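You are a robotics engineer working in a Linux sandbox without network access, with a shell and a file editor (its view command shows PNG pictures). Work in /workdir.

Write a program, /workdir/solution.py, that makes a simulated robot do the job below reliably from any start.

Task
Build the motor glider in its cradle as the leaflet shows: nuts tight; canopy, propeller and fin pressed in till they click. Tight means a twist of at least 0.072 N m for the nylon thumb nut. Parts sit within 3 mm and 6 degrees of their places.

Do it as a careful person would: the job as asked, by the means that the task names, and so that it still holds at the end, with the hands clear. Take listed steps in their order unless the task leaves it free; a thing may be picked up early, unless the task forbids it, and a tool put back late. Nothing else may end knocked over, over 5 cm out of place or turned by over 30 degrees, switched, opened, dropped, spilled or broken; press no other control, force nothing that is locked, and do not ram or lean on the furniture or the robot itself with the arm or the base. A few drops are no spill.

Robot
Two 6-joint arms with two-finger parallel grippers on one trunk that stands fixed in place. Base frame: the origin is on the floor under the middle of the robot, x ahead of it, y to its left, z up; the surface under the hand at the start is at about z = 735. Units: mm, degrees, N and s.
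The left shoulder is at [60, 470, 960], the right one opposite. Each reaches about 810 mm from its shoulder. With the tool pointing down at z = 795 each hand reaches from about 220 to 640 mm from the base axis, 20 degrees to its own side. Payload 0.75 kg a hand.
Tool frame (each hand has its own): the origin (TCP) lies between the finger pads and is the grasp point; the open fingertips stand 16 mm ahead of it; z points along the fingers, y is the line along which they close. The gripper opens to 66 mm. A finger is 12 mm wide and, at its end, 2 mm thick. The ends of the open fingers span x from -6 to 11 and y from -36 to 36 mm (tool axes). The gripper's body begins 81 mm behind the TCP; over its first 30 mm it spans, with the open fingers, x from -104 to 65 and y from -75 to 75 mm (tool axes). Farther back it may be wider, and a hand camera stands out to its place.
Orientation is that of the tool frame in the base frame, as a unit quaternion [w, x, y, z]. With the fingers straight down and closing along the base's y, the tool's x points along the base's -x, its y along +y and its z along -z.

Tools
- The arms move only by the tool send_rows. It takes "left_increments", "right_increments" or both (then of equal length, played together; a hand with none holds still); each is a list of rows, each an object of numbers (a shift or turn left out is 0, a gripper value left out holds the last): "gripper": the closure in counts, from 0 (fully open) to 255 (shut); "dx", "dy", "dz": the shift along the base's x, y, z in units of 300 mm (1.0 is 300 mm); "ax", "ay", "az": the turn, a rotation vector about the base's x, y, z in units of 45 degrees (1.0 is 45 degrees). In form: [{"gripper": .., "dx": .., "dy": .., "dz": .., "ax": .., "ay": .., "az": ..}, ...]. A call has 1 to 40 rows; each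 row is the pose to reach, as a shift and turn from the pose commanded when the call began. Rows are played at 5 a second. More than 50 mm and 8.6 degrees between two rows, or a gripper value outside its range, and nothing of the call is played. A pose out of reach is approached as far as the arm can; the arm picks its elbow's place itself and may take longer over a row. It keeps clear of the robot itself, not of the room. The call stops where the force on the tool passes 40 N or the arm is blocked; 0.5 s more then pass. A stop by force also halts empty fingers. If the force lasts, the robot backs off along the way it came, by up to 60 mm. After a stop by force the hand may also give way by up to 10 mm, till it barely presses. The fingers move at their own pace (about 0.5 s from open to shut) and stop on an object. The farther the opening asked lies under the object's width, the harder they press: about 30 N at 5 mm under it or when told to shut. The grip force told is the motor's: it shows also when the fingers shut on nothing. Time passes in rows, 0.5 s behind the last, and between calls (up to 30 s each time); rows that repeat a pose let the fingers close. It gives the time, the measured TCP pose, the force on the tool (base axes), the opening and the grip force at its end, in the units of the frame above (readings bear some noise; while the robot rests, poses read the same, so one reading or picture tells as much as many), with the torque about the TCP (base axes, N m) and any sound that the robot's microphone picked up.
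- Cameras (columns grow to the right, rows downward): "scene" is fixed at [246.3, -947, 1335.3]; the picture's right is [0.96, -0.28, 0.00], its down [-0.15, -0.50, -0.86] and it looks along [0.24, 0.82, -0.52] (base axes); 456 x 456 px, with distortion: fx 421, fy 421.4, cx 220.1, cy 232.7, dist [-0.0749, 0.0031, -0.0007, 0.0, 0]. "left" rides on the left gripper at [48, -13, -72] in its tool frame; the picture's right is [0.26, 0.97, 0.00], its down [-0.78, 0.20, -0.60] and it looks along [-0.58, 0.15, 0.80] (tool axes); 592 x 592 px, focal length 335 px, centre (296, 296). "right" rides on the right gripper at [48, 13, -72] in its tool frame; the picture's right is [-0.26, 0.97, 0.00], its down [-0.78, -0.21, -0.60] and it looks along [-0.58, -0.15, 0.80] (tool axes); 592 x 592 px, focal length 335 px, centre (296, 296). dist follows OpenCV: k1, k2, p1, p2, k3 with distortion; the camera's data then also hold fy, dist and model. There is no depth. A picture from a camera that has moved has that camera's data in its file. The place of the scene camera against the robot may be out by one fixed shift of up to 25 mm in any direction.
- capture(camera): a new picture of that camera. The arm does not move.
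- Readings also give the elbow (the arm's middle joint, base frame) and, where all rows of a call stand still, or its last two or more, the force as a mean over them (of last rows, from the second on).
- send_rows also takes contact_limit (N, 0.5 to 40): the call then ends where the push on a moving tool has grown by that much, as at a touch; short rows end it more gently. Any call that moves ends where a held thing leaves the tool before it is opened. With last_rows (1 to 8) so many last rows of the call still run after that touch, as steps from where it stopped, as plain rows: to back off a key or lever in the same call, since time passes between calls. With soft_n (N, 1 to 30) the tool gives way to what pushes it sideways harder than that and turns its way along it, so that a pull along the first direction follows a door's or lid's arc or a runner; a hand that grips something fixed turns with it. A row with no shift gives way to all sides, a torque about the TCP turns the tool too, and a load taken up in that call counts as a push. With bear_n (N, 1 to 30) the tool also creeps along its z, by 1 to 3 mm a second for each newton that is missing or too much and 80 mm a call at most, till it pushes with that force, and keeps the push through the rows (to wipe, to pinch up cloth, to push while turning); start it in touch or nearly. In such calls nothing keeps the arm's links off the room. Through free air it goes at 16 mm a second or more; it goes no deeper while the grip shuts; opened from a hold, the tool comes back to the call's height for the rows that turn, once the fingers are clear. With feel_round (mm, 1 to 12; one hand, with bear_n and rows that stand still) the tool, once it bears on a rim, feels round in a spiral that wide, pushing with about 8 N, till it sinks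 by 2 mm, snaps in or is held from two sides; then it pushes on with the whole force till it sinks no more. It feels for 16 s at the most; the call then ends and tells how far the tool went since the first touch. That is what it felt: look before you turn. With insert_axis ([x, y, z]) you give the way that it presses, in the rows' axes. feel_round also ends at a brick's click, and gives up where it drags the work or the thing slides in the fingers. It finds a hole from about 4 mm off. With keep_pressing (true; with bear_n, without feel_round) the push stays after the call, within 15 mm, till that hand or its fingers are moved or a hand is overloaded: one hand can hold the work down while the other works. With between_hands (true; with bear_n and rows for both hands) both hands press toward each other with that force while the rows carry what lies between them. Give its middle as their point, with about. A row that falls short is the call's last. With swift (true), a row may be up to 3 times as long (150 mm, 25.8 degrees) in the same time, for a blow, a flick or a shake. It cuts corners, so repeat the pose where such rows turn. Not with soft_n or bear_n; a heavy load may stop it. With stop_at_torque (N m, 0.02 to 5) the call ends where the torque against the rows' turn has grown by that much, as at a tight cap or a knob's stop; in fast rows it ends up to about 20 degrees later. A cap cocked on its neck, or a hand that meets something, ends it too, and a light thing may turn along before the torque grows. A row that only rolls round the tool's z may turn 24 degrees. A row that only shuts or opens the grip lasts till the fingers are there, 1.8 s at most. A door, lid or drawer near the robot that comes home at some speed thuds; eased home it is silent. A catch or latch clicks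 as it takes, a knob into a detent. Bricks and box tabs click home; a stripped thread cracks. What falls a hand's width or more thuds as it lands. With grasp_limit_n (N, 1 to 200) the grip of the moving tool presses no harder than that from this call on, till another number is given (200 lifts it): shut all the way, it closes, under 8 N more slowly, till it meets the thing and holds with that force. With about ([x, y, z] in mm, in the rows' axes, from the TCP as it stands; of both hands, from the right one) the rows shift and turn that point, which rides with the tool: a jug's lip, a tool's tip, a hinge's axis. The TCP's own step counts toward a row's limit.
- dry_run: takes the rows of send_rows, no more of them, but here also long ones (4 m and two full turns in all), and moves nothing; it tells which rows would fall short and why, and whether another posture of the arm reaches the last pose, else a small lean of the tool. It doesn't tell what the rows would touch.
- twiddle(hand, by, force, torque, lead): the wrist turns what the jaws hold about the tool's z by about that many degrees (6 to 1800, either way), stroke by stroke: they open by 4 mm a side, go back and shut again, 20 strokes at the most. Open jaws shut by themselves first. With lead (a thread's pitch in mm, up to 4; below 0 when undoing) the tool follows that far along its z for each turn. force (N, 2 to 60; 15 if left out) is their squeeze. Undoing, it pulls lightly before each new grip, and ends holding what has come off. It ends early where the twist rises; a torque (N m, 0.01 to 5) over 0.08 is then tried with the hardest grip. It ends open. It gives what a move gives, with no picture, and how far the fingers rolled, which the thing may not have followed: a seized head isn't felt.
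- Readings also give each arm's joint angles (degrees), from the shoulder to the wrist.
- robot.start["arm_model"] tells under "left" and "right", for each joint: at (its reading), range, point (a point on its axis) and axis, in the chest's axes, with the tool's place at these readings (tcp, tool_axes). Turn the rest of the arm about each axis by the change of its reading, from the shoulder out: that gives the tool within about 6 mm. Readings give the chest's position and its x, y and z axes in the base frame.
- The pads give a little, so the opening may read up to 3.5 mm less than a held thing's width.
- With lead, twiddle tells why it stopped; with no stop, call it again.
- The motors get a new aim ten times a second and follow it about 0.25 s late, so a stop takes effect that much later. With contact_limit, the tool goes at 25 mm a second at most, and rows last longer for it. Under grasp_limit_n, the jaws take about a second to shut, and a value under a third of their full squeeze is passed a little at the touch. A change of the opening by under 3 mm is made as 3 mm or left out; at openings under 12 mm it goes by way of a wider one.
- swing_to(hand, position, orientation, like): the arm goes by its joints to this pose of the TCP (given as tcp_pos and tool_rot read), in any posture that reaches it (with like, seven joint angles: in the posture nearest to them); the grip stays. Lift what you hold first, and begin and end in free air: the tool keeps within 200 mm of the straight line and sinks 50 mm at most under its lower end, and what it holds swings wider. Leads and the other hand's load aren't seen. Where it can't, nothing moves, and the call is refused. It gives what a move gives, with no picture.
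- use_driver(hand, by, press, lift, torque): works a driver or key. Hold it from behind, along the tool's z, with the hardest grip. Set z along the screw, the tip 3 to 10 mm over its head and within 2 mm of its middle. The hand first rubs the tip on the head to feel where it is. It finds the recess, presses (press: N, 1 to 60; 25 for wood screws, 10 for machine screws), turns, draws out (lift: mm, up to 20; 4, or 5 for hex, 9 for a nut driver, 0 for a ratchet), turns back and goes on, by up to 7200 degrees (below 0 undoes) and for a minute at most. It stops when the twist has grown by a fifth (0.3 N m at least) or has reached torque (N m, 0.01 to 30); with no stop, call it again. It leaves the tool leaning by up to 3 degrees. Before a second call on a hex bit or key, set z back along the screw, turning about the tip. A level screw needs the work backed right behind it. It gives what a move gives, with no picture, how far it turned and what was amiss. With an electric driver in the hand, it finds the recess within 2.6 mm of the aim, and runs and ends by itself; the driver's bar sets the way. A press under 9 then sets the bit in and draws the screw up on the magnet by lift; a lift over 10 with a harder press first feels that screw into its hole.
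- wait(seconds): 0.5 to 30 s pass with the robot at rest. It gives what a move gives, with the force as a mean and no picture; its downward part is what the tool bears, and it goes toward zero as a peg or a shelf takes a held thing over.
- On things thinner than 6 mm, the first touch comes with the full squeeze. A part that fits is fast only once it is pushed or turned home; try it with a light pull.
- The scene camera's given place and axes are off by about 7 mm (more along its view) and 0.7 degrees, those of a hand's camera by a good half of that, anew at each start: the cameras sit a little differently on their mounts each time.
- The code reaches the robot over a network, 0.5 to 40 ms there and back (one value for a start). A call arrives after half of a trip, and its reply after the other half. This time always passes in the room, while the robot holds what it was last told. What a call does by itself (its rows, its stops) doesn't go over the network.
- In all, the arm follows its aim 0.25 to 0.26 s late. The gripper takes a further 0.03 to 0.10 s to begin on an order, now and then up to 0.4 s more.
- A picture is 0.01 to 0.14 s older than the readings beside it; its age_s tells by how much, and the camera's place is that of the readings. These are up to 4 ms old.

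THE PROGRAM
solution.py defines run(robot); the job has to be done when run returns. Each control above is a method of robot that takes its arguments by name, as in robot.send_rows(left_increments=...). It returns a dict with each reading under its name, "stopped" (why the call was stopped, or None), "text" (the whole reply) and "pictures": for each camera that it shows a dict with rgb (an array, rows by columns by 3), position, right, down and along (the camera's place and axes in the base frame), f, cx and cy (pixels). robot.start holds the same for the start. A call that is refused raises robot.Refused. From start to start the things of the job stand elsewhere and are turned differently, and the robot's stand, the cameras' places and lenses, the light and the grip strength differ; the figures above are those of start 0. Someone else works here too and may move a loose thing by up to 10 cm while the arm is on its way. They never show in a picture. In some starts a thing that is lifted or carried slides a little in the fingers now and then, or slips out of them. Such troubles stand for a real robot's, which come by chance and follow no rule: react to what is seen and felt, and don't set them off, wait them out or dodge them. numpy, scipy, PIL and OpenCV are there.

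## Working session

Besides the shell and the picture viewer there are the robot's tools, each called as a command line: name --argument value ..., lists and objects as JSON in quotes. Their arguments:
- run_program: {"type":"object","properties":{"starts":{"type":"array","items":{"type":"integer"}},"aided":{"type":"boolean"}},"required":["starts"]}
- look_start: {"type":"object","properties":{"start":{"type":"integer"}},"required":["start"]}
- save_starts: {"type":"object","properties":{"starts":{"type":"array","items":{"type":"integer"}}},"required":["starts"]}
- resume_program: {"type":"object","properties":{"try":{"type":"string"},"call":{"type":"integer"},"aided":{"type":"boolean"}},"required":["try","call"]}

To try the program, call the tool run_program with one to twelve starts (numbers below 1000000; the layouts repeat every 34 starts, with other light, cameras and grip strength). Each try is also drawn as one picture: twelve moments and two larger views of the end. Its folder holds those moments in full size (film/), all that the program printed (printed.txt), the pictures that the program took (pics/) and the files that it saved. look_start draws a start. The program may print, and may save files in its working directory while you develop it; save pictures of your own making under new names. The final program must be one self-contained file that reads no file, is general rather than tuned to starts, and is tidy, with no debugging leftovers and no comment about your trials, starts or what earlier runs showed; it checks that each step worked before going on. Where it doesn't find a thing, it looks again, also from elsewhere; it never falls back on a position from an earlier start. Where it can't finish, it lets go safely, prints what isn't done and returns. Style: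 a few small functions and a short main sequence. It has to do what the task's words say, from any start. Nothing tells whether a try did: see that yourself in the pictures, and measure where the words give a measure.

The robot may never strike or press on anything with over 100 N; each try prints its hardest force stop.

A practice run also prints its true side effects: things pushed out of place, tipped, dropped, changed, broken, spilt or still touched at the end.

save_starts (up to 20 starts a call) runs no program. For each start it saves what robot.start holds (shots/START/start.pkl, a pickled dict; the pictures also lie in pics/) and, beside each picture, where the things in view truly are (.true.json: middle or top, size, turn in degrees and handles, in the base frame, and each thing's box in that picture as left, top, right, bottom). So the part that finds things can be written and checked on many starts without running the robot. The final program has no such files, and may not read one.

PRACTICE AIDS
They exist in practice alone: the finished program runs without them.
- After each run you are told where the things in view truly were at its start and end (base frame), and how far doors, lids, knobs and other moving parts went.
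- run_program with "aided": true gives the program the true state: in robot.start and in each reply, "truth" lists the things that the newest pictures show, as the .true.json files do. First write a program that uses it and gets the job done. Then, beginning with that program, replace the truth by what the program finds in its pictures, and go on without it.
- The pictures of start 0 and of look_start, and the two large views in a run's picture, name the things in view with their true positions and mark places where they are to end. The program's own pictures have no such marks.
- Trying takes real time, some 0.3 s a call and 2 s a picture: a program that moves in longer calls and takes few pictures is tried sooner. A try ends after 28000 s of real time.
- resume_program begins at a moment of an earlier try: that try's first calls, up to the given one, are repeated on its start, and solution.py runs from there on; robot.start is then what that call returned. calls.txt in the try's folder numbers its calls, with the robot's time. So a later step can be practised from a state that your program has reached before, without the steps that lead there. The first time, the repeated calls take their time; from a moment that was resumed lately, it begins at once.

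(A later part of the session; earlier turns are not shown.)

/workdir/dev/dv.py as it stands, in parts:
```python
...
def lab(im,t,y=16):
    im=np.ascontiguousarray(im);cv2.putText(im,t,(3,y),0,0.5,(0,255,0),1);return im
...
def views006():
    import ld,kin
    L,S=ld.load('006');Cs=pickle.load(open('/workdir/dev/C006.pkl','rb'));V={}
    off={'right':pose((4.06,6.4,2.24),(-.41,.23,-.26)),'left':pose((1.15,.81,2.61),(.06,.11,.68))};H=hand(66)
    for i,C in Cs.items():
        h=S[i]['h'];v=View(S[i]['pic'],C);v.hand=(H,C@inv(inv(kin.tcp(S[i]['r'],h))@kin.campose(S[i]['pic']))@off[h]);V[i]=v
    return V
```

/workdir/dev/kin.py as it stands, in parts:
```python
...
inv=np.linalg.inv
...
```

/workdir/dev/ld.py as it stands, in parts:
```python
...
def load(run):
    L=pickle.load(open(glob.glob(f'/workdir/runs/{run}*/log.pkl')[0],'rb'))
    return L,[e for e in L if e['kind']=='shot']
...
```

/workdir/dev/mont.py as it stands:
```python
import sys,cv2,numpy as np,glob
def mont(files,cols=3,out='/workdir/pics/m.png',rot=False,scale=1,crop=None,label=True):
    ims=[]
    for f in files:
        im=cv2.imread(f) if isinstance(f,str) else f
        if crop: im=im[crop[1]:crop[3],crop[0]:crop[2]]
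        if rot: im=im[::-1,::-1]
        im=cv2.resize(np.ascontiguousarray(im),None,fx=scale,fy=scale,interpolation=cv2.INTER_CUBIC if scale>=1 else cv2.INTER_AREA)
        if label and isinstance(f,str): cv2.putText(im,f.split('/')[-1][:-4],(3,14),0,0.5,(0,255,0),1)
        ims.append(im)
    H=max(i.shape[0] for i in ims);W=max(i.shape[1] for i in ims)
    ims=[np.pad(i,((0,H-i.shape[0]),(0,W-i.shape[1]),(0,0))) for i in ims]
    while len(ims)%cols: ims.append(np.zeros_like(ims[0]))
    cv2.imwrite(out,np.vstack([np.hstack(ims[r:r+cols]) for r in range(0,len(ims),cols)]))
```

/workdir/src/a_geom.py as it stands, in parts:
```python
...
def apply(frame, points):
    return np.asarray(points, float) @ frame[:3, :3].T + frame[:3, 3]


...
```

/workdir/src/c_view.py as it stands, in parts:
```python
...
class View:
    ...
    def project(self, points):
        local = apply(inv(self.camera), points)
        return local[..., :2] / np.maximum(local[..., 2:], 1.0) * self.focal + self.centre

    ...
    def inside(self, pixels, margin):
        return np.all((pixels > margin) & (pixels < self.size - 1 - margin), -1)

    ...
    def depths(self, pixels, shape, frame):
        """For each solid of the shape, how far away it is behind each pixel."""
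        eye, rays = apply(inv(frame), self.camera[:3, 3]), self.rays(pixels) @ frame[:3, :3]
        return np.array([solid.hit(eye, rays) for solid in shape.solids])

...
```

```bash
cd /workdir; cat dev/dv.py dev/kin.py dev/mkviews.py dev/col.py
```

```text
import sys;sys.path[:0]=['/workdir/src','/workdir/dev']
import pickle,glob,time,json
from c_view import *
from mont import mont
np.set_printoptions(precision=2,suppress=True,linewidth=170)
def lab(im,t,y=16):
    im=np.ascontiguousarray(im);cv2.putText(im,t,(3,y),0,0.5,(0,255,0),1);return im
def sd(*a): return np.diag(np.array(a,float)**2)
def draw(v,items,others=(),sc=2,gam=0.7,box=None,size=None,pad=25,reach=3):
    S=[]
    for sh,fr in items:
        p,t,ti=v.samples(sh,fr,[o for o in list(others)+list(items) if o[0] is not sh])
        if len(p)==0: continue
        px,o=v.across(apply(fr,p),t@fr[:3,:3].T);S.append((px,o,v.edges(px,o,ti,reach)))
    if box is None:
        if size and S:
            a=np.vstack([s[0] for s in S]);c=(a.min(0)+a.max(0))/2;w=min(int((a.max(0)-a.min(0)).max()+2*pad),592);x0,y0=np.clip(c-w/2,0,592-w).astype(int);box=(x0,y0,w,w)
        else: box=(0,0,592,592)
    x0,y0,w,h=box
    if size: sc=size/w
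    im=cv2.resize(v.rgb[y0:y0+h,x0:x0+w,::-1],(int(round(w*sc)),int(round(h*sc))),interpolation=cv2.INTER_CUBIC);im=(255*(np.clip(im,0,255)/255)**gam).astype('u1')
    f=lambda p:tuple(int(round(16*((a-b+.5)*sc-.5))) for a,b in zip(p,(x0,y0)))
    for px,o,e in S:
        for a,b,c in zip(px,o,e):
            cv2.circle(im,f(a),16,(0,0,255) if np.isnan(c) else (0,255,0) if abs(c)<1 else (0,255,255),-1,cv2.LINE_AA,4)
    return im
def calib(make,p0,obs,prior,reaches=(6,4,3,2,2),verbose=True):
    """make(p, ob)->Shape; obs: list of dict(v, key, others); poses: shared dict in each ob['poses'][key]=(frame, guess, spread)"""
    names=list(p0);p=np.array([p0[k] for k in names],float);pp=p.copy();pr=np.array([1/prior.get(k,prior['*'])**2 for k in names])
    P=obs[0]['poses'];keys=list(P);n=len(p)
    for reach in reaches:
        H=np.zeros((n+6*len(keys),)*2);b=np.zeros(len(H));allr=[];cache={}
        def shapes(ob):
            k=ob.get('sk')
            if k not in cache: cache[k]=[make(dict(zip(names,p+d)),ob) for d in np.vstack([np.zeros(n),0.02*np.eye(n)])]
            return cache[k]
        for ob in obs:
            v=ob['v'];fr=P[ob['key']][0];sh=shapes(ob);pts,tan,ti=v.samples(sh[0],fr,ob.get('others',()))
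            if 'sel' in ob: k=ob['sel'](pts);pts,tan,ti=pts[k],tan[k],ti[k]
            if len(pts)<6: continue
            W=apply(fr,pts);px,o=v.across(W,tan@fr[:3,:3].T);e=v.edges(px,o,ti,reach);ok=np.isfinite(e);r=-np.nan_to_num(e)
            loc=apply(inv(v.camera),W);pull=np.c_[o,-np.sum(o*loc[:,:2],1)/loc[:,2]]*v.focal/loc[:,2:]@v.camera[:3,:3].T
            J=np.zeros((len(r),len(H)));i=n+6*keys.index(ob['key']);J[:,i:i+6]=np.c_[pull,np.radians(np.cross(W-fr[:3,3],pull))]
            for j in range(n):
                E=np.vstack([it.ends for it in sh[j+1].solids+sh[j+1].marks if it.tint is not None]);d=E[:,1]-E[:,0]
                t=np.clip(np.einsum('ijk,jk->ij',pts[:,None]-E[:,0],d)/np.maximum((d*d).sum(1),1e-9),0,1);Q=E[:,0]+t[...,None]*d-pts[:,None]
                Q=Q[np.arange(len(pts)),norm(Q,axis=2).argmin(1)];Q[norm(Q,axis=1)>0.2]=0;J[:,j]=np.sum((Q@fr[:3,:3].T)*pull,1)/0.02
            w=ok/(1+(r/max(reach/2,.7))**2)**2;H+=J.T@(J*w[:,None]);b+=J.T@(w*r);allr.append(np.where(ok,r,np.nan))
        H[:n,:n]+=np.diag(pr);b[:n]+=pr*(p-pp)
        for i,k in enumerate(keys):
            s=slice(n+6*i,n+6*i+6);A=inv(P[k][2]);H[s,s]+=A;b[s]+=A@between(P[k][1],P[k][0])
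        x=-np.linalg.solve(H,b);p+=x[:n]
        for i,k in enumerate(keys): P[k][0]=moved(P[k][0],x[n+6*i:n+6*i+6])
        allr=np.concatenate(allr)
    if verbose:
        print('n',len(allr),'found %.2f good %.2f mad %.2f'%(np.isfinite(allr).mean(),np.mean(np.abs(allr)<1),np.nanmedian(np.abs(allr))))
        print(' '.join('%s=%.2f(%.2f)'%(k,a,s) for k,a,s in zip(names,p,np.sqrt(np.diag(inv(H))))))
    return dict(zip(names,p))

def hand(gap):
    tip=[(-.8,0,15),(-.8,1.6,15),(9.2,0,14.3),(9.2,1.6,14.3),(-19.1,5,-36.9),(-19.1,25.2,-36.9),(20,5,-39.6),(20,25.2,-39.6)]
    base=np.vstack([corners((-26,24),(5,26),(-40,-55)),corners((-21,18),(5,26),(-33,)),corners((-22,19),(6,26),(-80,))])
    return Shape([Solid((np.array(p)+(0,gap/2,0))*(1,s,1),t) for s in(-1,1) for p,t in((tip,DARK),(base,None))])
def views006():
    import ld,kin
    L,S=ld.load('006');Cs=pickle.load(open('/workdir/dev/C006.pkl','rb'));V={}
    off={'right':pose((4.06,6.4,2.24),(-.41,.23,-.26)),'left':pose((1.15,.81,2.61),(.06,.11,.68))};H=hand(66)
    for i,C in Cs.items():
        h=S[i]['h'];v=View(S[i]['pic'],C);v.hand=(H,C@inv(inv(kin.tcp(S[i]['r'],h))@kin.campose(S[i]['pic']))@off[h]);V[i]=v
    return V
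import numpy as np, pickle, time, os
from scipy.spatial.transform import Rotation as Rot
np.set_printoptions(precision=2,suppress=True,linewidth=170)
DOWN=np.diag([-1.,1,-1])
def q2R(q): return Rot.from_quat([q[1],q[2],q[3],q[0]]).as_matrix()
def R2q(R):
    q=Rot.from_matrix(R).as_quat(); return [float(q[3]),float(q[0]),float(q[1]),float(q[2])]
def rv(v): return Rot.from_rotvec(np.radians(np.array(v,float))).as_matrix()
def lg(R): return np.degrees(Rot.from_matrix(R).as_rotvec())
def rx(a): return rv([a,0,0])
def ry(a): return rv([0,a,0])
def rz(a): return rv([0,0,a])
def T(p=(0,0,0),R=np.eye(3)):
    M=np.eye(4);M[:3,:3]=R;M[:3,3]=p;return M
inv=np.linalg.inv
def ori(yaw=0,pitch=0,roll=0): return rz(yaw)@ry(-pitch)@rx(roll)@DOWN
SH={'left':np.array([60.,470,960]),'right':np.array([60.,-470,960])}
SG={'left':np.array([-1,1,1,-1,1,-1.]),'right':np.ones(6)}
LO=np.array([-175,-104,2,-175,-105,-175.]);HI=np.array([175,70,178,175,126,175.])
def fk(h,q):
    R=rz(q[0])@ry(q[1]);p=SH[h]+R@[59.55,0,300];R=R@ry(q[2]);p=p+R@[0,0,300]
    R=R@rz(q[3])@ry(q[4])@rz(q[5]);return T(p+199.8*R[:,2],R)
def ik(h,M,lim=603):
    w=M[:3,3]-199.8*M[:3,2]-SH[h];d=np.linalg.norm(w)
    if d>lim or d<150: return None
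    a=np.hypot(59.55,300);b=np.degrees(np.arctan2(59.55,300))
    q0=np.degrees(np.arctan2(w[1],w[0]))
    e=np.degrees(np.arccos((d*d-a*a-300**2)/(2*a*300)))
    q1=np.degrees(np.arctan2(np.hypot(w[0],w[1]),w[2])-np.arccos((d*d+a*a-300**2)/(2*a*d)))-b
    q2=e+b
    N=(rz(q0)@ry(q1+q2)).T@M[:3,:3]
    q=np.array([q0,q1,q2,np.degrees(np.arctan2(N[1,2],N[0,2])),np.degrees(np.arccos(np.clip(N[2,2],-1,1))),np.degrees(np.arctan2(N[2,1],-N[2,0]))])
    return q if np.all(q>LO+3) and np.all(q<HI-3) else None
def joints(r,h): return np.array(r[h+'_joint angles'])[[0,1,3,4,5,6]]*SG[h]
def tcp(r,h): return T(r[h+'_tcp_pos'],q2R(r[h+'_tool_rot']))
def campose(p): return T(p['position'],np.array([p['right'],p['down'],p['along']]).T)
from dv import *
import kin
out=[]
for k in range(34):
    st=pickle.load(open(f'../shots/{k}/start.pkl','rb'));TT={}
    for f in glob.glob(f'../shots/{k}/pics/*.true.json'):
        for t in json.load(open(f))['things']: TT[t['name'],tuple(t['centre'])]=t
    TT=list(TT.values());b=np.array([t['centre'] for t in TT if 'fuselage' in t['name']][0])[:2]-(15,-4)
    for h in('left','right'):
        C=kin.campose(st['pictures'][h]);B=pose((-520,0,-747));v=View(st['pictures'][h],B@C);X0=inv(kin.tcp(st,h))@C
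        D=v.find_board(spread(40,40,10,4,4,4),(fingers(60),B@kin.tcp(st,h)))
        W=v.fit_grid(D) if D is not None else None;d=between(pose((-b[0],-b[1],-747))@C,v.camera)
        if k>16: print(k,h[0],'NOB' if D is None else 'nog' if W is None else 'ok',d.round(0).astype(int),end=' | ' if h=='left' else '\n')
        if D is None: continue
        tool=v.camera@inv(X0);f=max((v.fit(fingers(66),tool@pose((dx,dy,0)),spread(4,4,4,.4,.4,.4),reaches=(14,8,4,2)) for dx,dy in itertools.product((-3,3),repeat=2)),key=lambda f:f[2])
        out.append(dict(k=k,h=h,pic=st['pictures'][h],C=v.camera,tool=f[0],truth=[(t['name'],pose((t['centre'][0]-b[0],t['centre'][1]-b[1],t['foot_top_z'][0]-747),(0,0,t['yaw']+90))) for t in TT]))
pickle.dump(out,open('startviews.pkl','wb'))
from dv import *
O=pickle.load(open('startviews.pkl','rb'))
SH={'battery':Shape([Solid(bevelled(16,44,20,1.5))]),'receiver':Shape([Solid(bevelled(14,22,20,1.5))]),'servo':Shape([Solid(bevelled(11,22,20,1.5))]),'nut':nut_shape(),'canopy':canopy_shape()}
P={k:[] for k in list(SH)+['bg']};ref=[]
for o in O:
    v=View(o['pic'],o['C']);L=np.log(v.rgb+8);m=v.board_mask();px=np.argwhere(np.ones((148,148)))[:,::-1]*4;sp=v.on_level(px,0)
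    on=np.all(np.abs(sp[:,:2])<BOARD_HALF,1)&m[px[:,1],px[:,0]];r=np.median(L[px[on,1],px[on,0]],0);ref.append(r);L=L-r
    free=np.all(np.abs(sp[:,:2]-(40,0))<(260,560),1)&(v.rays(px)[:,2]<-.4)&np.isinf(v.depths(px,fingers(60),o['tool']).min(0))
    for n,fr in o['truth']:
        for k in SH:
            if k in n:
                h=cv2.convexHull(v.project(apply(fr,SH[k].points)).astype('i4'));M=cv2.fillConvexPoly(np.zeros((592,592),'u1'),h,1)
                free&=cv2.dilate(M,np.ones((9,9),'u1'))[px[:,1],px[:,0]]==0
                q=np.argwhere(cv2.erode(M,np.ones((5,5),'u1')))[:,::-1]
                if len(q)<5: continue
                d=norm(fr[:3,3]-o['C'][:3,3]);ok=(v.depths(q,fingers(58),o['tool']).min(0)>d)&(v.depths(q,LANDMARKS,pose()).min(0)>d)
                if ok.mean()>.9: P[k].append(L[q[ok,1],q[ok,0]][::max(1,len(q)//80)])
    free&=np.isinf(v.depths(px,LANDMARKS,pose()).min(0));P['bg'].append(L[px[free,1],px[free,0]][::3])
print(np.exp(np.percentile(ref,[0,50,100],axis=0))-8)
im=np.full((700,1500,3),255,'u1');col={'bg':(170,170,170),'battery':(0,200,200),'receiver':(0,0,0),'servo':(255,0,0),'nut':(0,80,255),'canopy':(200,0,200)}
for k in col:
    A=np.vstack(P[k]);a,b,l=A[:,0]-A[:,1],A[:,2]-A[:,1],A[:,1]
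    print(k,len(P[k]),'r-g',np.percentile(a,[5,50,95]),'b-g',np.percentile(b,[5,50,95]),'g',np.percentile(l,[5,50,95]))
    for x,y in(((a+.7)*300,(1-b)*230),(750+(b+2)*250,(1-l)*200)): im[np.clip(y,0,699).astype(int),np.clip(x,0,1499).astype(int)]=col[k]
for t in np.arange(-3,3,.5):
    for x in((t+.7)*300,750+(t+2)*250):
        pass
    if -.7<t<1.8: cv2.putText(im,'%.1f'%t,(int((t+.7)*300),695),0,.4,(0,120,0));im[::5,int((t+.7)*300)]=0
    if -2<=t<1: cv2.putText(im,'%.1f'%t,(int(750+(t+2)*250),695),0,.4,(0,120,0));im[::5,int(750+(t+2)*250)]=0
    if -2<=t<1: cv2.putText(im,'%.1f'%t,(0,int((1-t)*230)),0,.4,(0,120,0));im[int((1-t)*230),:750:5]=0
    if -2.4<=t<1: cv2.putText(im,'%.1f'%t,(750,int((1-t)*200)),0,.4,(0,120,0));im[int((1-t)*200),750::5]=0
cv2.imwrite('../pics/m.png',im)
```

View /workdir/start0/pics/000_scene.png

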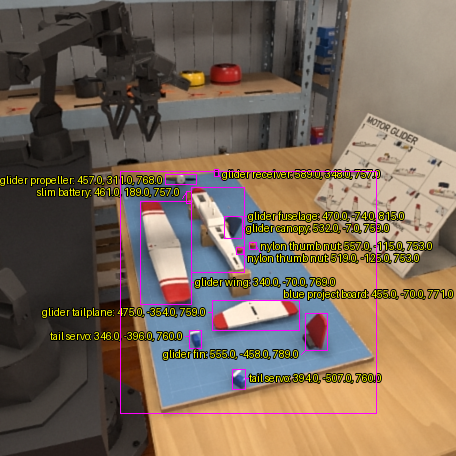

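View /workdir/start0/pics/000_left.png

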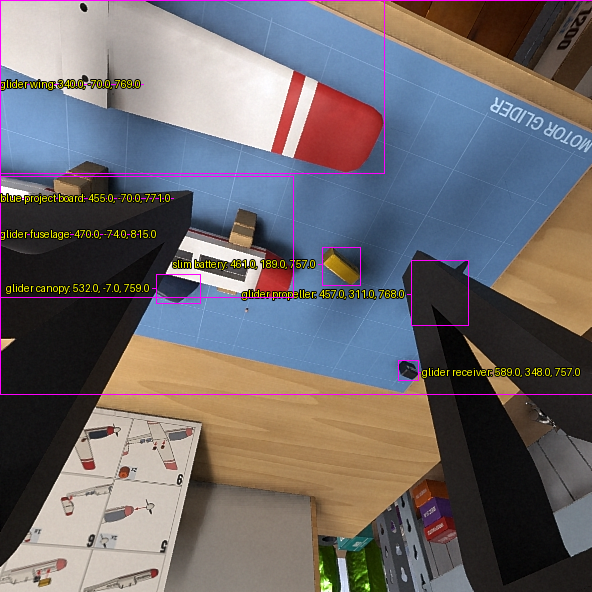

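```bash
cd /workdir; ls shots/19/pics; python3 -c "
import json,glob
for k in (0,19):
  seen={}
  for f in glob.glob(f'shots/{k}/pics/*.true.json'):
    for t in json.load(open(f))['things']: seen[t['name']]=t
  for n,t in seen.items(): print(k,{a:b for a,b in t.items() if a!='box'})
" | cut -c1-260
```

```text
000_left.json
000_left.png
000_left.true.json
000_right.json
000_right.png
000_right.true.json
000_scene.json
000_scene.png
000_scene.true.json
0 {'name': 'slim battery', 'centre': [461.0, 189.0, 757.0], 'size': [44.0, 16.0, 20.0], 'yaw': 68.0, 'tilt': 0, 'foot_top_z': [747.0, 767.0]}
0 {'name': 'glider receiver', 'centre': [589.0, 348.0, 757.0], 'size': [22.0, 14.0, 20.0], 'yaw': 80.0, 'tilt': 0, 'foot_top_z': [747.0, 767.0]}
0 {'name': 'tail servo', 'centre': [346.0, -396.0, 760.0], 'size': [22.0, 18.0, 26.0], 'yaw': 98.0, 'tilt': 0, 'foot_top_z': [747.0, 773.0]}
0 {'name': 'glider wing', 'centre': [340.0, -70.0, 769.0], 'size': [78.0, 462.0, 20.0], 'yaw': 0.0, 'tilt': 0, 'foot_top_z': [759.0, 779.0]}
0 {'name': 'glider tailplane', 'centre': [475.0, -354.0, 759.0], 'size': [59.0, 172.0, 5.0], 'yaw': -90.0, 'tilt': 0, 'foot_top_z': [757.0, 762.0]}
0 {'name': 'glider canopy', 'centre': [532.0, -7.0, 759.0], 'size': [92.0, 44.0, 25.0], 'yaw': -123.0, 'tilt': 0, 'foot_top_z': [747.0, 772.0]}
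0 {'name': 'nylon thumb nut', 'centre': [557.0, -115.0, 753.0], 'size': [16.0, 16.0, 12.0], 'yaw': -164.0, 'tilt': 0, 'foot_top_z': [747.0, 759.0]}
0 {'name': 'glider fin', 'centre': [555.0, -458.0, 789.0], 'size': [66.0, 5.0, 84.0], 'yaw': -90.0, 'tilt': 0, 'foot_top_z': [747.0, 831.0]}
0 {'name': 'glider propeller', 'centre': [457.0, 311.0, 768.0], 'size': [108.0, 26.0, 45.0], 'yaw': -180.0, 'tilt': 90, 'foot_top_z': [747.0, 789.0]}
0 {'name': 'glider fuselage', 'centre': [470.0, -74.0, 815.0], 'size': [407.0, 44.0, 64.0], 'yaw': -90.0, 'tilt': 0, 'foot_top_z': [783.0, 847.0]}
0 {'name': 'blue project board', 'centre': [455.0, -70.0, 771.0], 'size': [900.0, 390.0, 72.0], 'yaw': -90.0, 'tilt': 0, 'foot_top_z': [735.0, 807.0]}
19 {'name': 'slim battery', 'centre': [444.0, 276.0, 757.0], 'size': [44.0, 16.0, 20.0], 'yaw': -84.0, 'tilt': 0, 'foot_top_z': [747.0, 767.0]}
19 {'name': 'glider receiver', 'centre': [618.0, 287.0, 757.0], 'size': [22.0, 14.0, 20.0], 'yaw': -82.0, 'tilt': 0, 'foot_top_z': [747.0, 767.0]}
19 {'name': 'tail servo', 'centre': [450.0, -277.0, 760.0], 'size': [22.0, 18.0, 26.0], 'yaw': 89.0, 'tilt': 0, 'foot_top_z': [747.0, 773.0]}
19 {'name': 'glider wing', 'centre': [440.0, -20.0, 769.0], 'size': [78.0, 462.0, 20.0], 'yaw': 0.0, 'tilt': 0, 'foot_top_z': [759.0, 779.0]}
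19 {'name': 'glider tailplane', 'centre': [575.0, -304.0, 759.0], 'size': [59.0, 172.0, 5.0], 'yaw': -90.0, 'tilt': 0, 'foot_top_z': [757.0, 762.0]}
19 {'name': 'glider canopy', 'centre': [739.0, 421.0, 753.0], 'size': [92.0, 44.0, 25.0], 'yaw': -45.0, 'tilt': 17, 'foot_top_z': [735.0, 771.0]}
19 {'name': 'nylon thumb nut', 'centre': [740.0, -420.0, 753.0], 'size': [16.0, 16.0, 12.0], 'yaw': 44.0, 'tilt': 0, 'foot_top_z': [747.0, 759.0]}
19 {'name': 'glider fin', 'centre': [655.0, -408.0, 789.0], 'size': [66.0, 5.0, 84.0], 'yaw': -90.0, 'tilt': 0, 'foot_top_z': [747.0, 831.0]}
19 {'name': 'glider propeller', 'centre': [557.0, 361.0, 768.0], 'size': [108.0, 26.0, 45.0], 'yaw': -180.0, 'tilt': 90, 'foot_top_z': [747.0, 789.0]}
```

```bash
cd /workdir/dev; python3 - <<'E'
s=open('mkviews.py').read()
s=s.replace("b=np.array([t['centre'] for t in TT if 'fuselage' in t['name']][0])[:2]-(15,-4)","b=np.array([np.array(t['centre'][:2])-o for t in TT for n,o in (('fuselage',(15,-4)),('wing',(-115,0)),('fin',(100,-388))) if n in t['name']][0])")
s=s.replace("(0,0,t['yaw']+90)))","(0,0,t['yaw']+90)),t['tilt'])").replace("out.append(dict(k=k,","out.append(dict(b=b,k=k,")
open('mkviews.py','w').write(s)
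s=open('col.py').read().replace("for n,fr in o['truth']","for n,fr,tilt in o['truth']")
open('col.py','w').write(s)
E
time python3 mkviews.py; python3 col.py
python3 - <<'E'
import json,glob
for k in range(34):
  seen={}
  for f in glob.glob(f'/workdir/shots/{k}/pics/*.true.json'):
    for t in json.load(open(f))['things']: seen[t['name'],tuple(t['centre'])]=t
  for t in seen.values():
    if 'propeller' not in t['name'] and (t['tilt']>0 or (t['foot_top_z'][0]<746 and 'board' not in t['name'])): print(k,t['name'],t['centre'],t['yaw'],t['tilt'],t['foot_top_z'])
E
```

```text
17 l ok [-9 -8  7 -1  0  5] | 17 r NOB [ 11 -14  -1   3   0  -1]
18 l ok [ 3 11  8  0  2 -3] | 18 r nog [ 2 -4  5  1  3 -2]
19 l ok [-4  2 -8  0 -1 -2] | 19 r NOB [ 12 -14  -1   3   1   0]
20 l ok [ 1 -3  1 -3  2  1] | 20 r ok [-6  1  6  3  0  0]
21 l ok [-8 -4  4 -2 -2  2] | 21 r ok [-5  5 -3  1 -2  0]
22 l ok [-2  3  3 -1  1 -1] | 22 r nog [ 5 -2  5  3  2 -3]
23 l ok [ 2  2 -2  3 -2 -2] | 23 r ok [ 1  3 -3  1  1  1]
24 l ok [-10  10   8   2  -1  -3] | 24 r NOB [  4 -40  -1   3   2   1]
25 l ok [-4 -1 -2 -3  0 -2] | 25 r ok [-3  1  0  0 -2  3]
26 l nog [-1  7 -2 -1  0 -2] | 26 r ok [ 4 -6  1  0  2  0]
27 l ok [-2  3 -4 -2  0 -2] | 27 r ok [-1 12 -6 -1 -3 -3]
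28 l ok [-3 -5  3 -1 -2 -3] | 28 r ok [ 2  4  0 -1 -2  0]
29 l ok [ 1 -2  0 -1  0  5] | 29 r ok [ 1 -4  5  2  1 -3]
30 l ok [  4 -11   2   1  -1   5] | 30 r ok [-5  7 -3  4 -1 -1]
31 l ok [-2  3 13 -4  2  3] | 31 r nog [ 7 -6  4 -1  2 -1]
32 l ok [-2 -7 -5  1 -2  1] | 32 r ok [ 4 -4  6  0  4 -1]
33 l ok [-2 -1 -4  0 -1 -1] | 33 r ok [-12   8  -4   1  -3   0]
[[ 85.61 114.8  137.13]
 [112.92 148.69 183.57]
 [153.92 202.49 244.32]]
bg 64 r-g [-0.03  0.04  0.52] b-g [-0.65 -0.01  0.02] g [-0.79  0.01  0.19]
battery 27 r-g [0.28 0.47 0.55] b-g [-2.   -1.37 -0.71] g [-0.61  0.16  0.34]
receiver 26 r-g [0.01 0.27 0.43] b-g [-0.39 -0.19  0.03] g [-1.48 -1.01 -0.11]
servo 37 r-g [-0.29 -0.12  0.27] b-g [-0.18  0.36  0.48] g [-1.31 -0.79  0.38]
nut 27 r-g [0.48 0.91 1.08] b-g [-1.13 -0.8  -0.3 ] g [-1.13 -0.49 -0.16]
canopy 28 r-g [-0.08  0.11  0.23] b-g [-0.1   0.04  0.13] g [-1.28 -0.91 -0.39]
1 glider receiver [714.0, 311.0, 745.0] 149.0 0 [735.0, 755.0]
4 nylon thumb nut [764.0, 352.0, 741.0] 150.0 0 [735.0, 747.0]
5 slim battery [544.0, 440.0, 753.0] 118.0 26 [734.0, 772.0]
9 slim battery [597.0, 455.0, 743.0] -17.0 90 [735.0, 751.0]
10 slim battery [567.0, 444.0, 752.0] -47.0 23 [734.0, 770.0]
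13 nylon thumb nut [730.0, -481.0, 741.0] -105.0 0 [735.0, 747.0]
15 glider receiver [594.0, 455.0, 742.0] 23.0 90 [735.0, 749.0]
16 slim battery [531.0, 462.0, 743.0] -7.0 90 [735.0, 751.0]
18 tail servo [374.0, -555.0, 742.0] -16.0 81 [731.0, 753.0]
18 nylon thumb nut [631.0, 391.0, 742.0] -176.0 90 [732.0, 753.0]
19 glider canopy [739.0, 421.0, 753.0] -45.0 17 [735.0, 771.0]
20 glider receiver [674.0, 330.0, 742.0] 93.0 90 [735.0, 749.0]
20 tail servo [453.0, -532.0, 748.0] 101.0 0 [735.0, 761.0]
20 nylon thumb nut [545.0, -538.0, 742.0] 180.0 90 [732.0, 753.0]
22 glider receiver [777.0, 498.0, 742.0] -86.0 90 [735.0, 749.0]
25 slim battery [544.0, 502.0, 743.0] -172.0 90 [735.0, 751.0]
28 nylon thumb nut [597.0, -490.0, 742.0] 5.0 90 [732.0, 753.0]
29 glider canopy [546.0, 394.0, 753.0] -150.0 17 [735.0, 771.0]
30 glider receiver [586.0, 457.0, 746.0] -83.0 90 [735.0, 757.0]
real	0m26.811s
user	0m34.017s
sys	0m0.429s
```

View /workdir/pics/m.png

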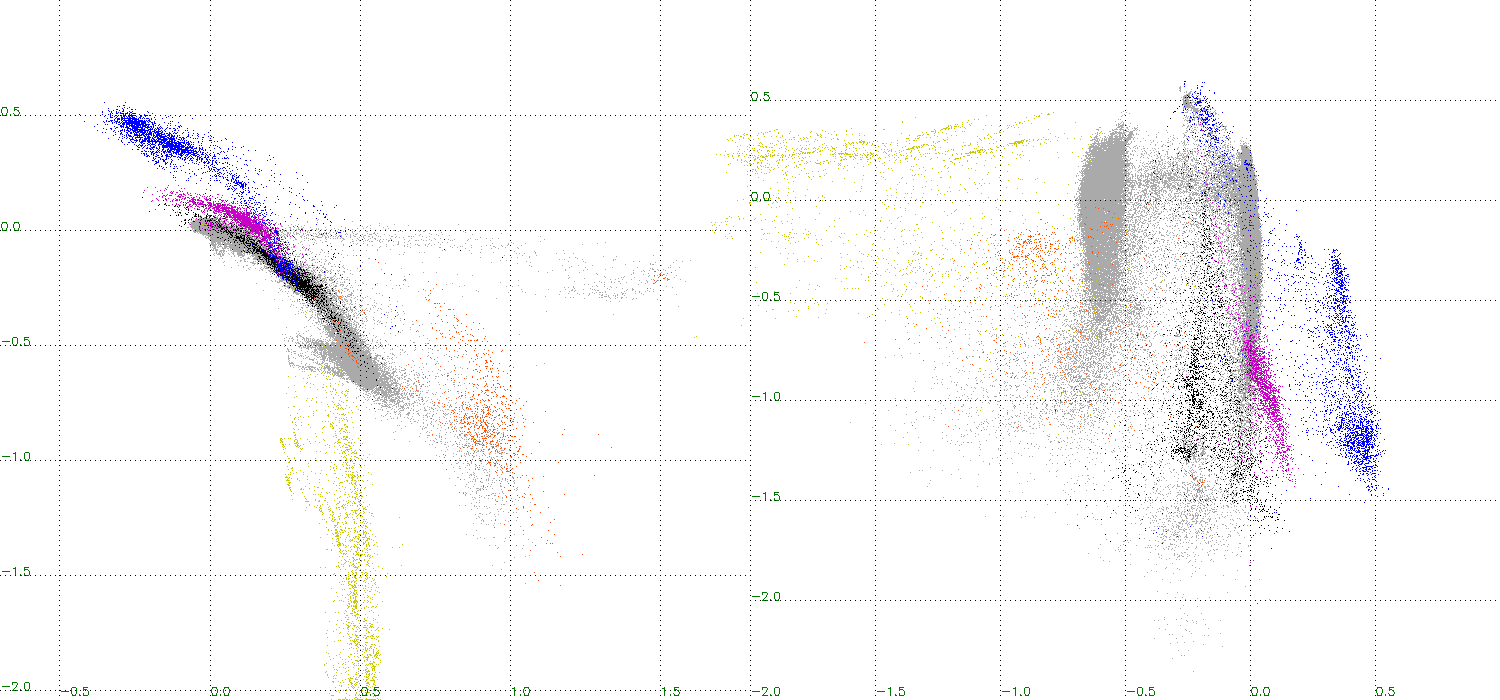

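```bash
cd /workdir/dev; cat mont.py ld.py; cat > t1.py <<'E'
from dv import *
V=views006()
items={'bat':(6,259,10),'rec':(134,418,10),'nut':(102,-45,6),'nut2':(64,-55,6),'servo':(-109,-326,12)}
ims=[]
for n,p in items.items():
    c=[]
    for i,v in V.items():
        loc=apply(inv(v.camera),p);px=v.project(np.array(p,float))
        if loc[2]>0 and v.inside(px,40) and v.depths(px[None],*v.hand).min()>norm(loc): c.append((norm(loc),i,px))
    c.sort(key=lambda a:a[0])
    for d,i,px in c[:4]:
        w=int(335*(36 if n=='bat' else 22)/d);x,y=px.astype(int);im=cv2.copyMakeBorder(V[i].rgb,w,w,w,w,0)[y:y+2*w,x:x+2*w,::-1]
        im=cv2.resize(im,(280,280),interpolation=cv2.INTER_CUBIC);ims.append(lab((255*(np.clip(im,0,255)/255)**.6).astype('u1'),f'{n} {i} {d:.0f}'))
    while len(ims)%4: ims.append(np.zeros((280,280,3),'u1'))
cv2.imwrite('../pics/m.png',np.vstack([np.hstack(ims[i:i+4]) for i in range(0,len(ims),4)]))
E
python3 t1.py
```

```text
import sys,cv2,numpy as np,glob
def mont(files,cols=3,out='/workdir/pics/m.png',rot=False,scale=1,crop=None,label=True):
    ims=[]
    for f in files:
        im=cv2.imread(f) if isinstance(f,str) else f
        if crop: im=im[crop[1]:crop[3],crop[0]:crop[2]]
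        if rot: im=im[::-1,::-1]
        im=cv2.resize(np.ascontiguousarray(im),None,fx=scale,fy=scale,interpolation=cv2.INTER_CUBIC if scale>=1 else cv2.INTER_AREA)
        if label and isinstance(f,str): cv2.putText(im,f.split('/')[-1][:-4],(3,14),0,0.5,(0,255,0),1)
        ims.append(im)
    H=max(i.shape[0] for i in ims);W=max(i.shape[1] for i in ims)
    ims=[np.pad(i,((0,H-i.shape[0]),(0,W-i.shape[1]),(0,0))) for i in ims]
    while len(ims)%cols: ims.append(np.zeros_like(ims[0]))
    cv2.imwrite(out,np.vstack([np.hstack(ims[r:r+cols]) for r in range(0,len(ims),cols)]))
from kin import *
from mont import *
def load(run):
    L=pickle.load(open(glob.glob(f'/workdir/runs/{run}*/log.pkl')[0],'rb'))
    return L,[e for e in L if e['kind']=='shot']
def lab(im,t):
    im=np.ascontiguousarray(im);cv2.putText(im,t,(3,16),0,0.6,(0,255,0),2);return im
def show(S,idx,cols=3,rot=True,scale=1,gamma=1,out='/workdir/pics/m.png',crop=None):
    ims=[]
    for i in idx:
        im=S[i]['pic']['rgb'][:,:,::-1]
        if crop: im=im[crop[1]:crop[3],crop[0]:crop[2]]
        if rot: im=im[::-1,::-1]
        im=(255*(im/255.)**gamma).astype(np.uint8)
        ims.append(lab(im,f"{i} {S[i]['tag']}"))
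    mont(ims,cols=cols,scale=scale,out=out)
def proj(C,P,f=334.8):
    Q=(np.asarray(P,float)-C[:3,3])@C[:3,:3]
    return Q[...,:2]/Q[...,2:]*f+295.5,Q[...,2]
def rect(im,C,o,u,v,nu,nv):
    g=np.array(o,float)+np.arange(nu)[None,:,None]*np.array(u,float)+np.arange(nv)[:,None,None]*np.array(v,float)
    uv,z=proj(C,g);uv[z<1]=-9
    return cv2.remap(im,uv[...,0].astype('f4'),uv[...,1].astype('f4'),cv2.INTER_CUBIC)
```

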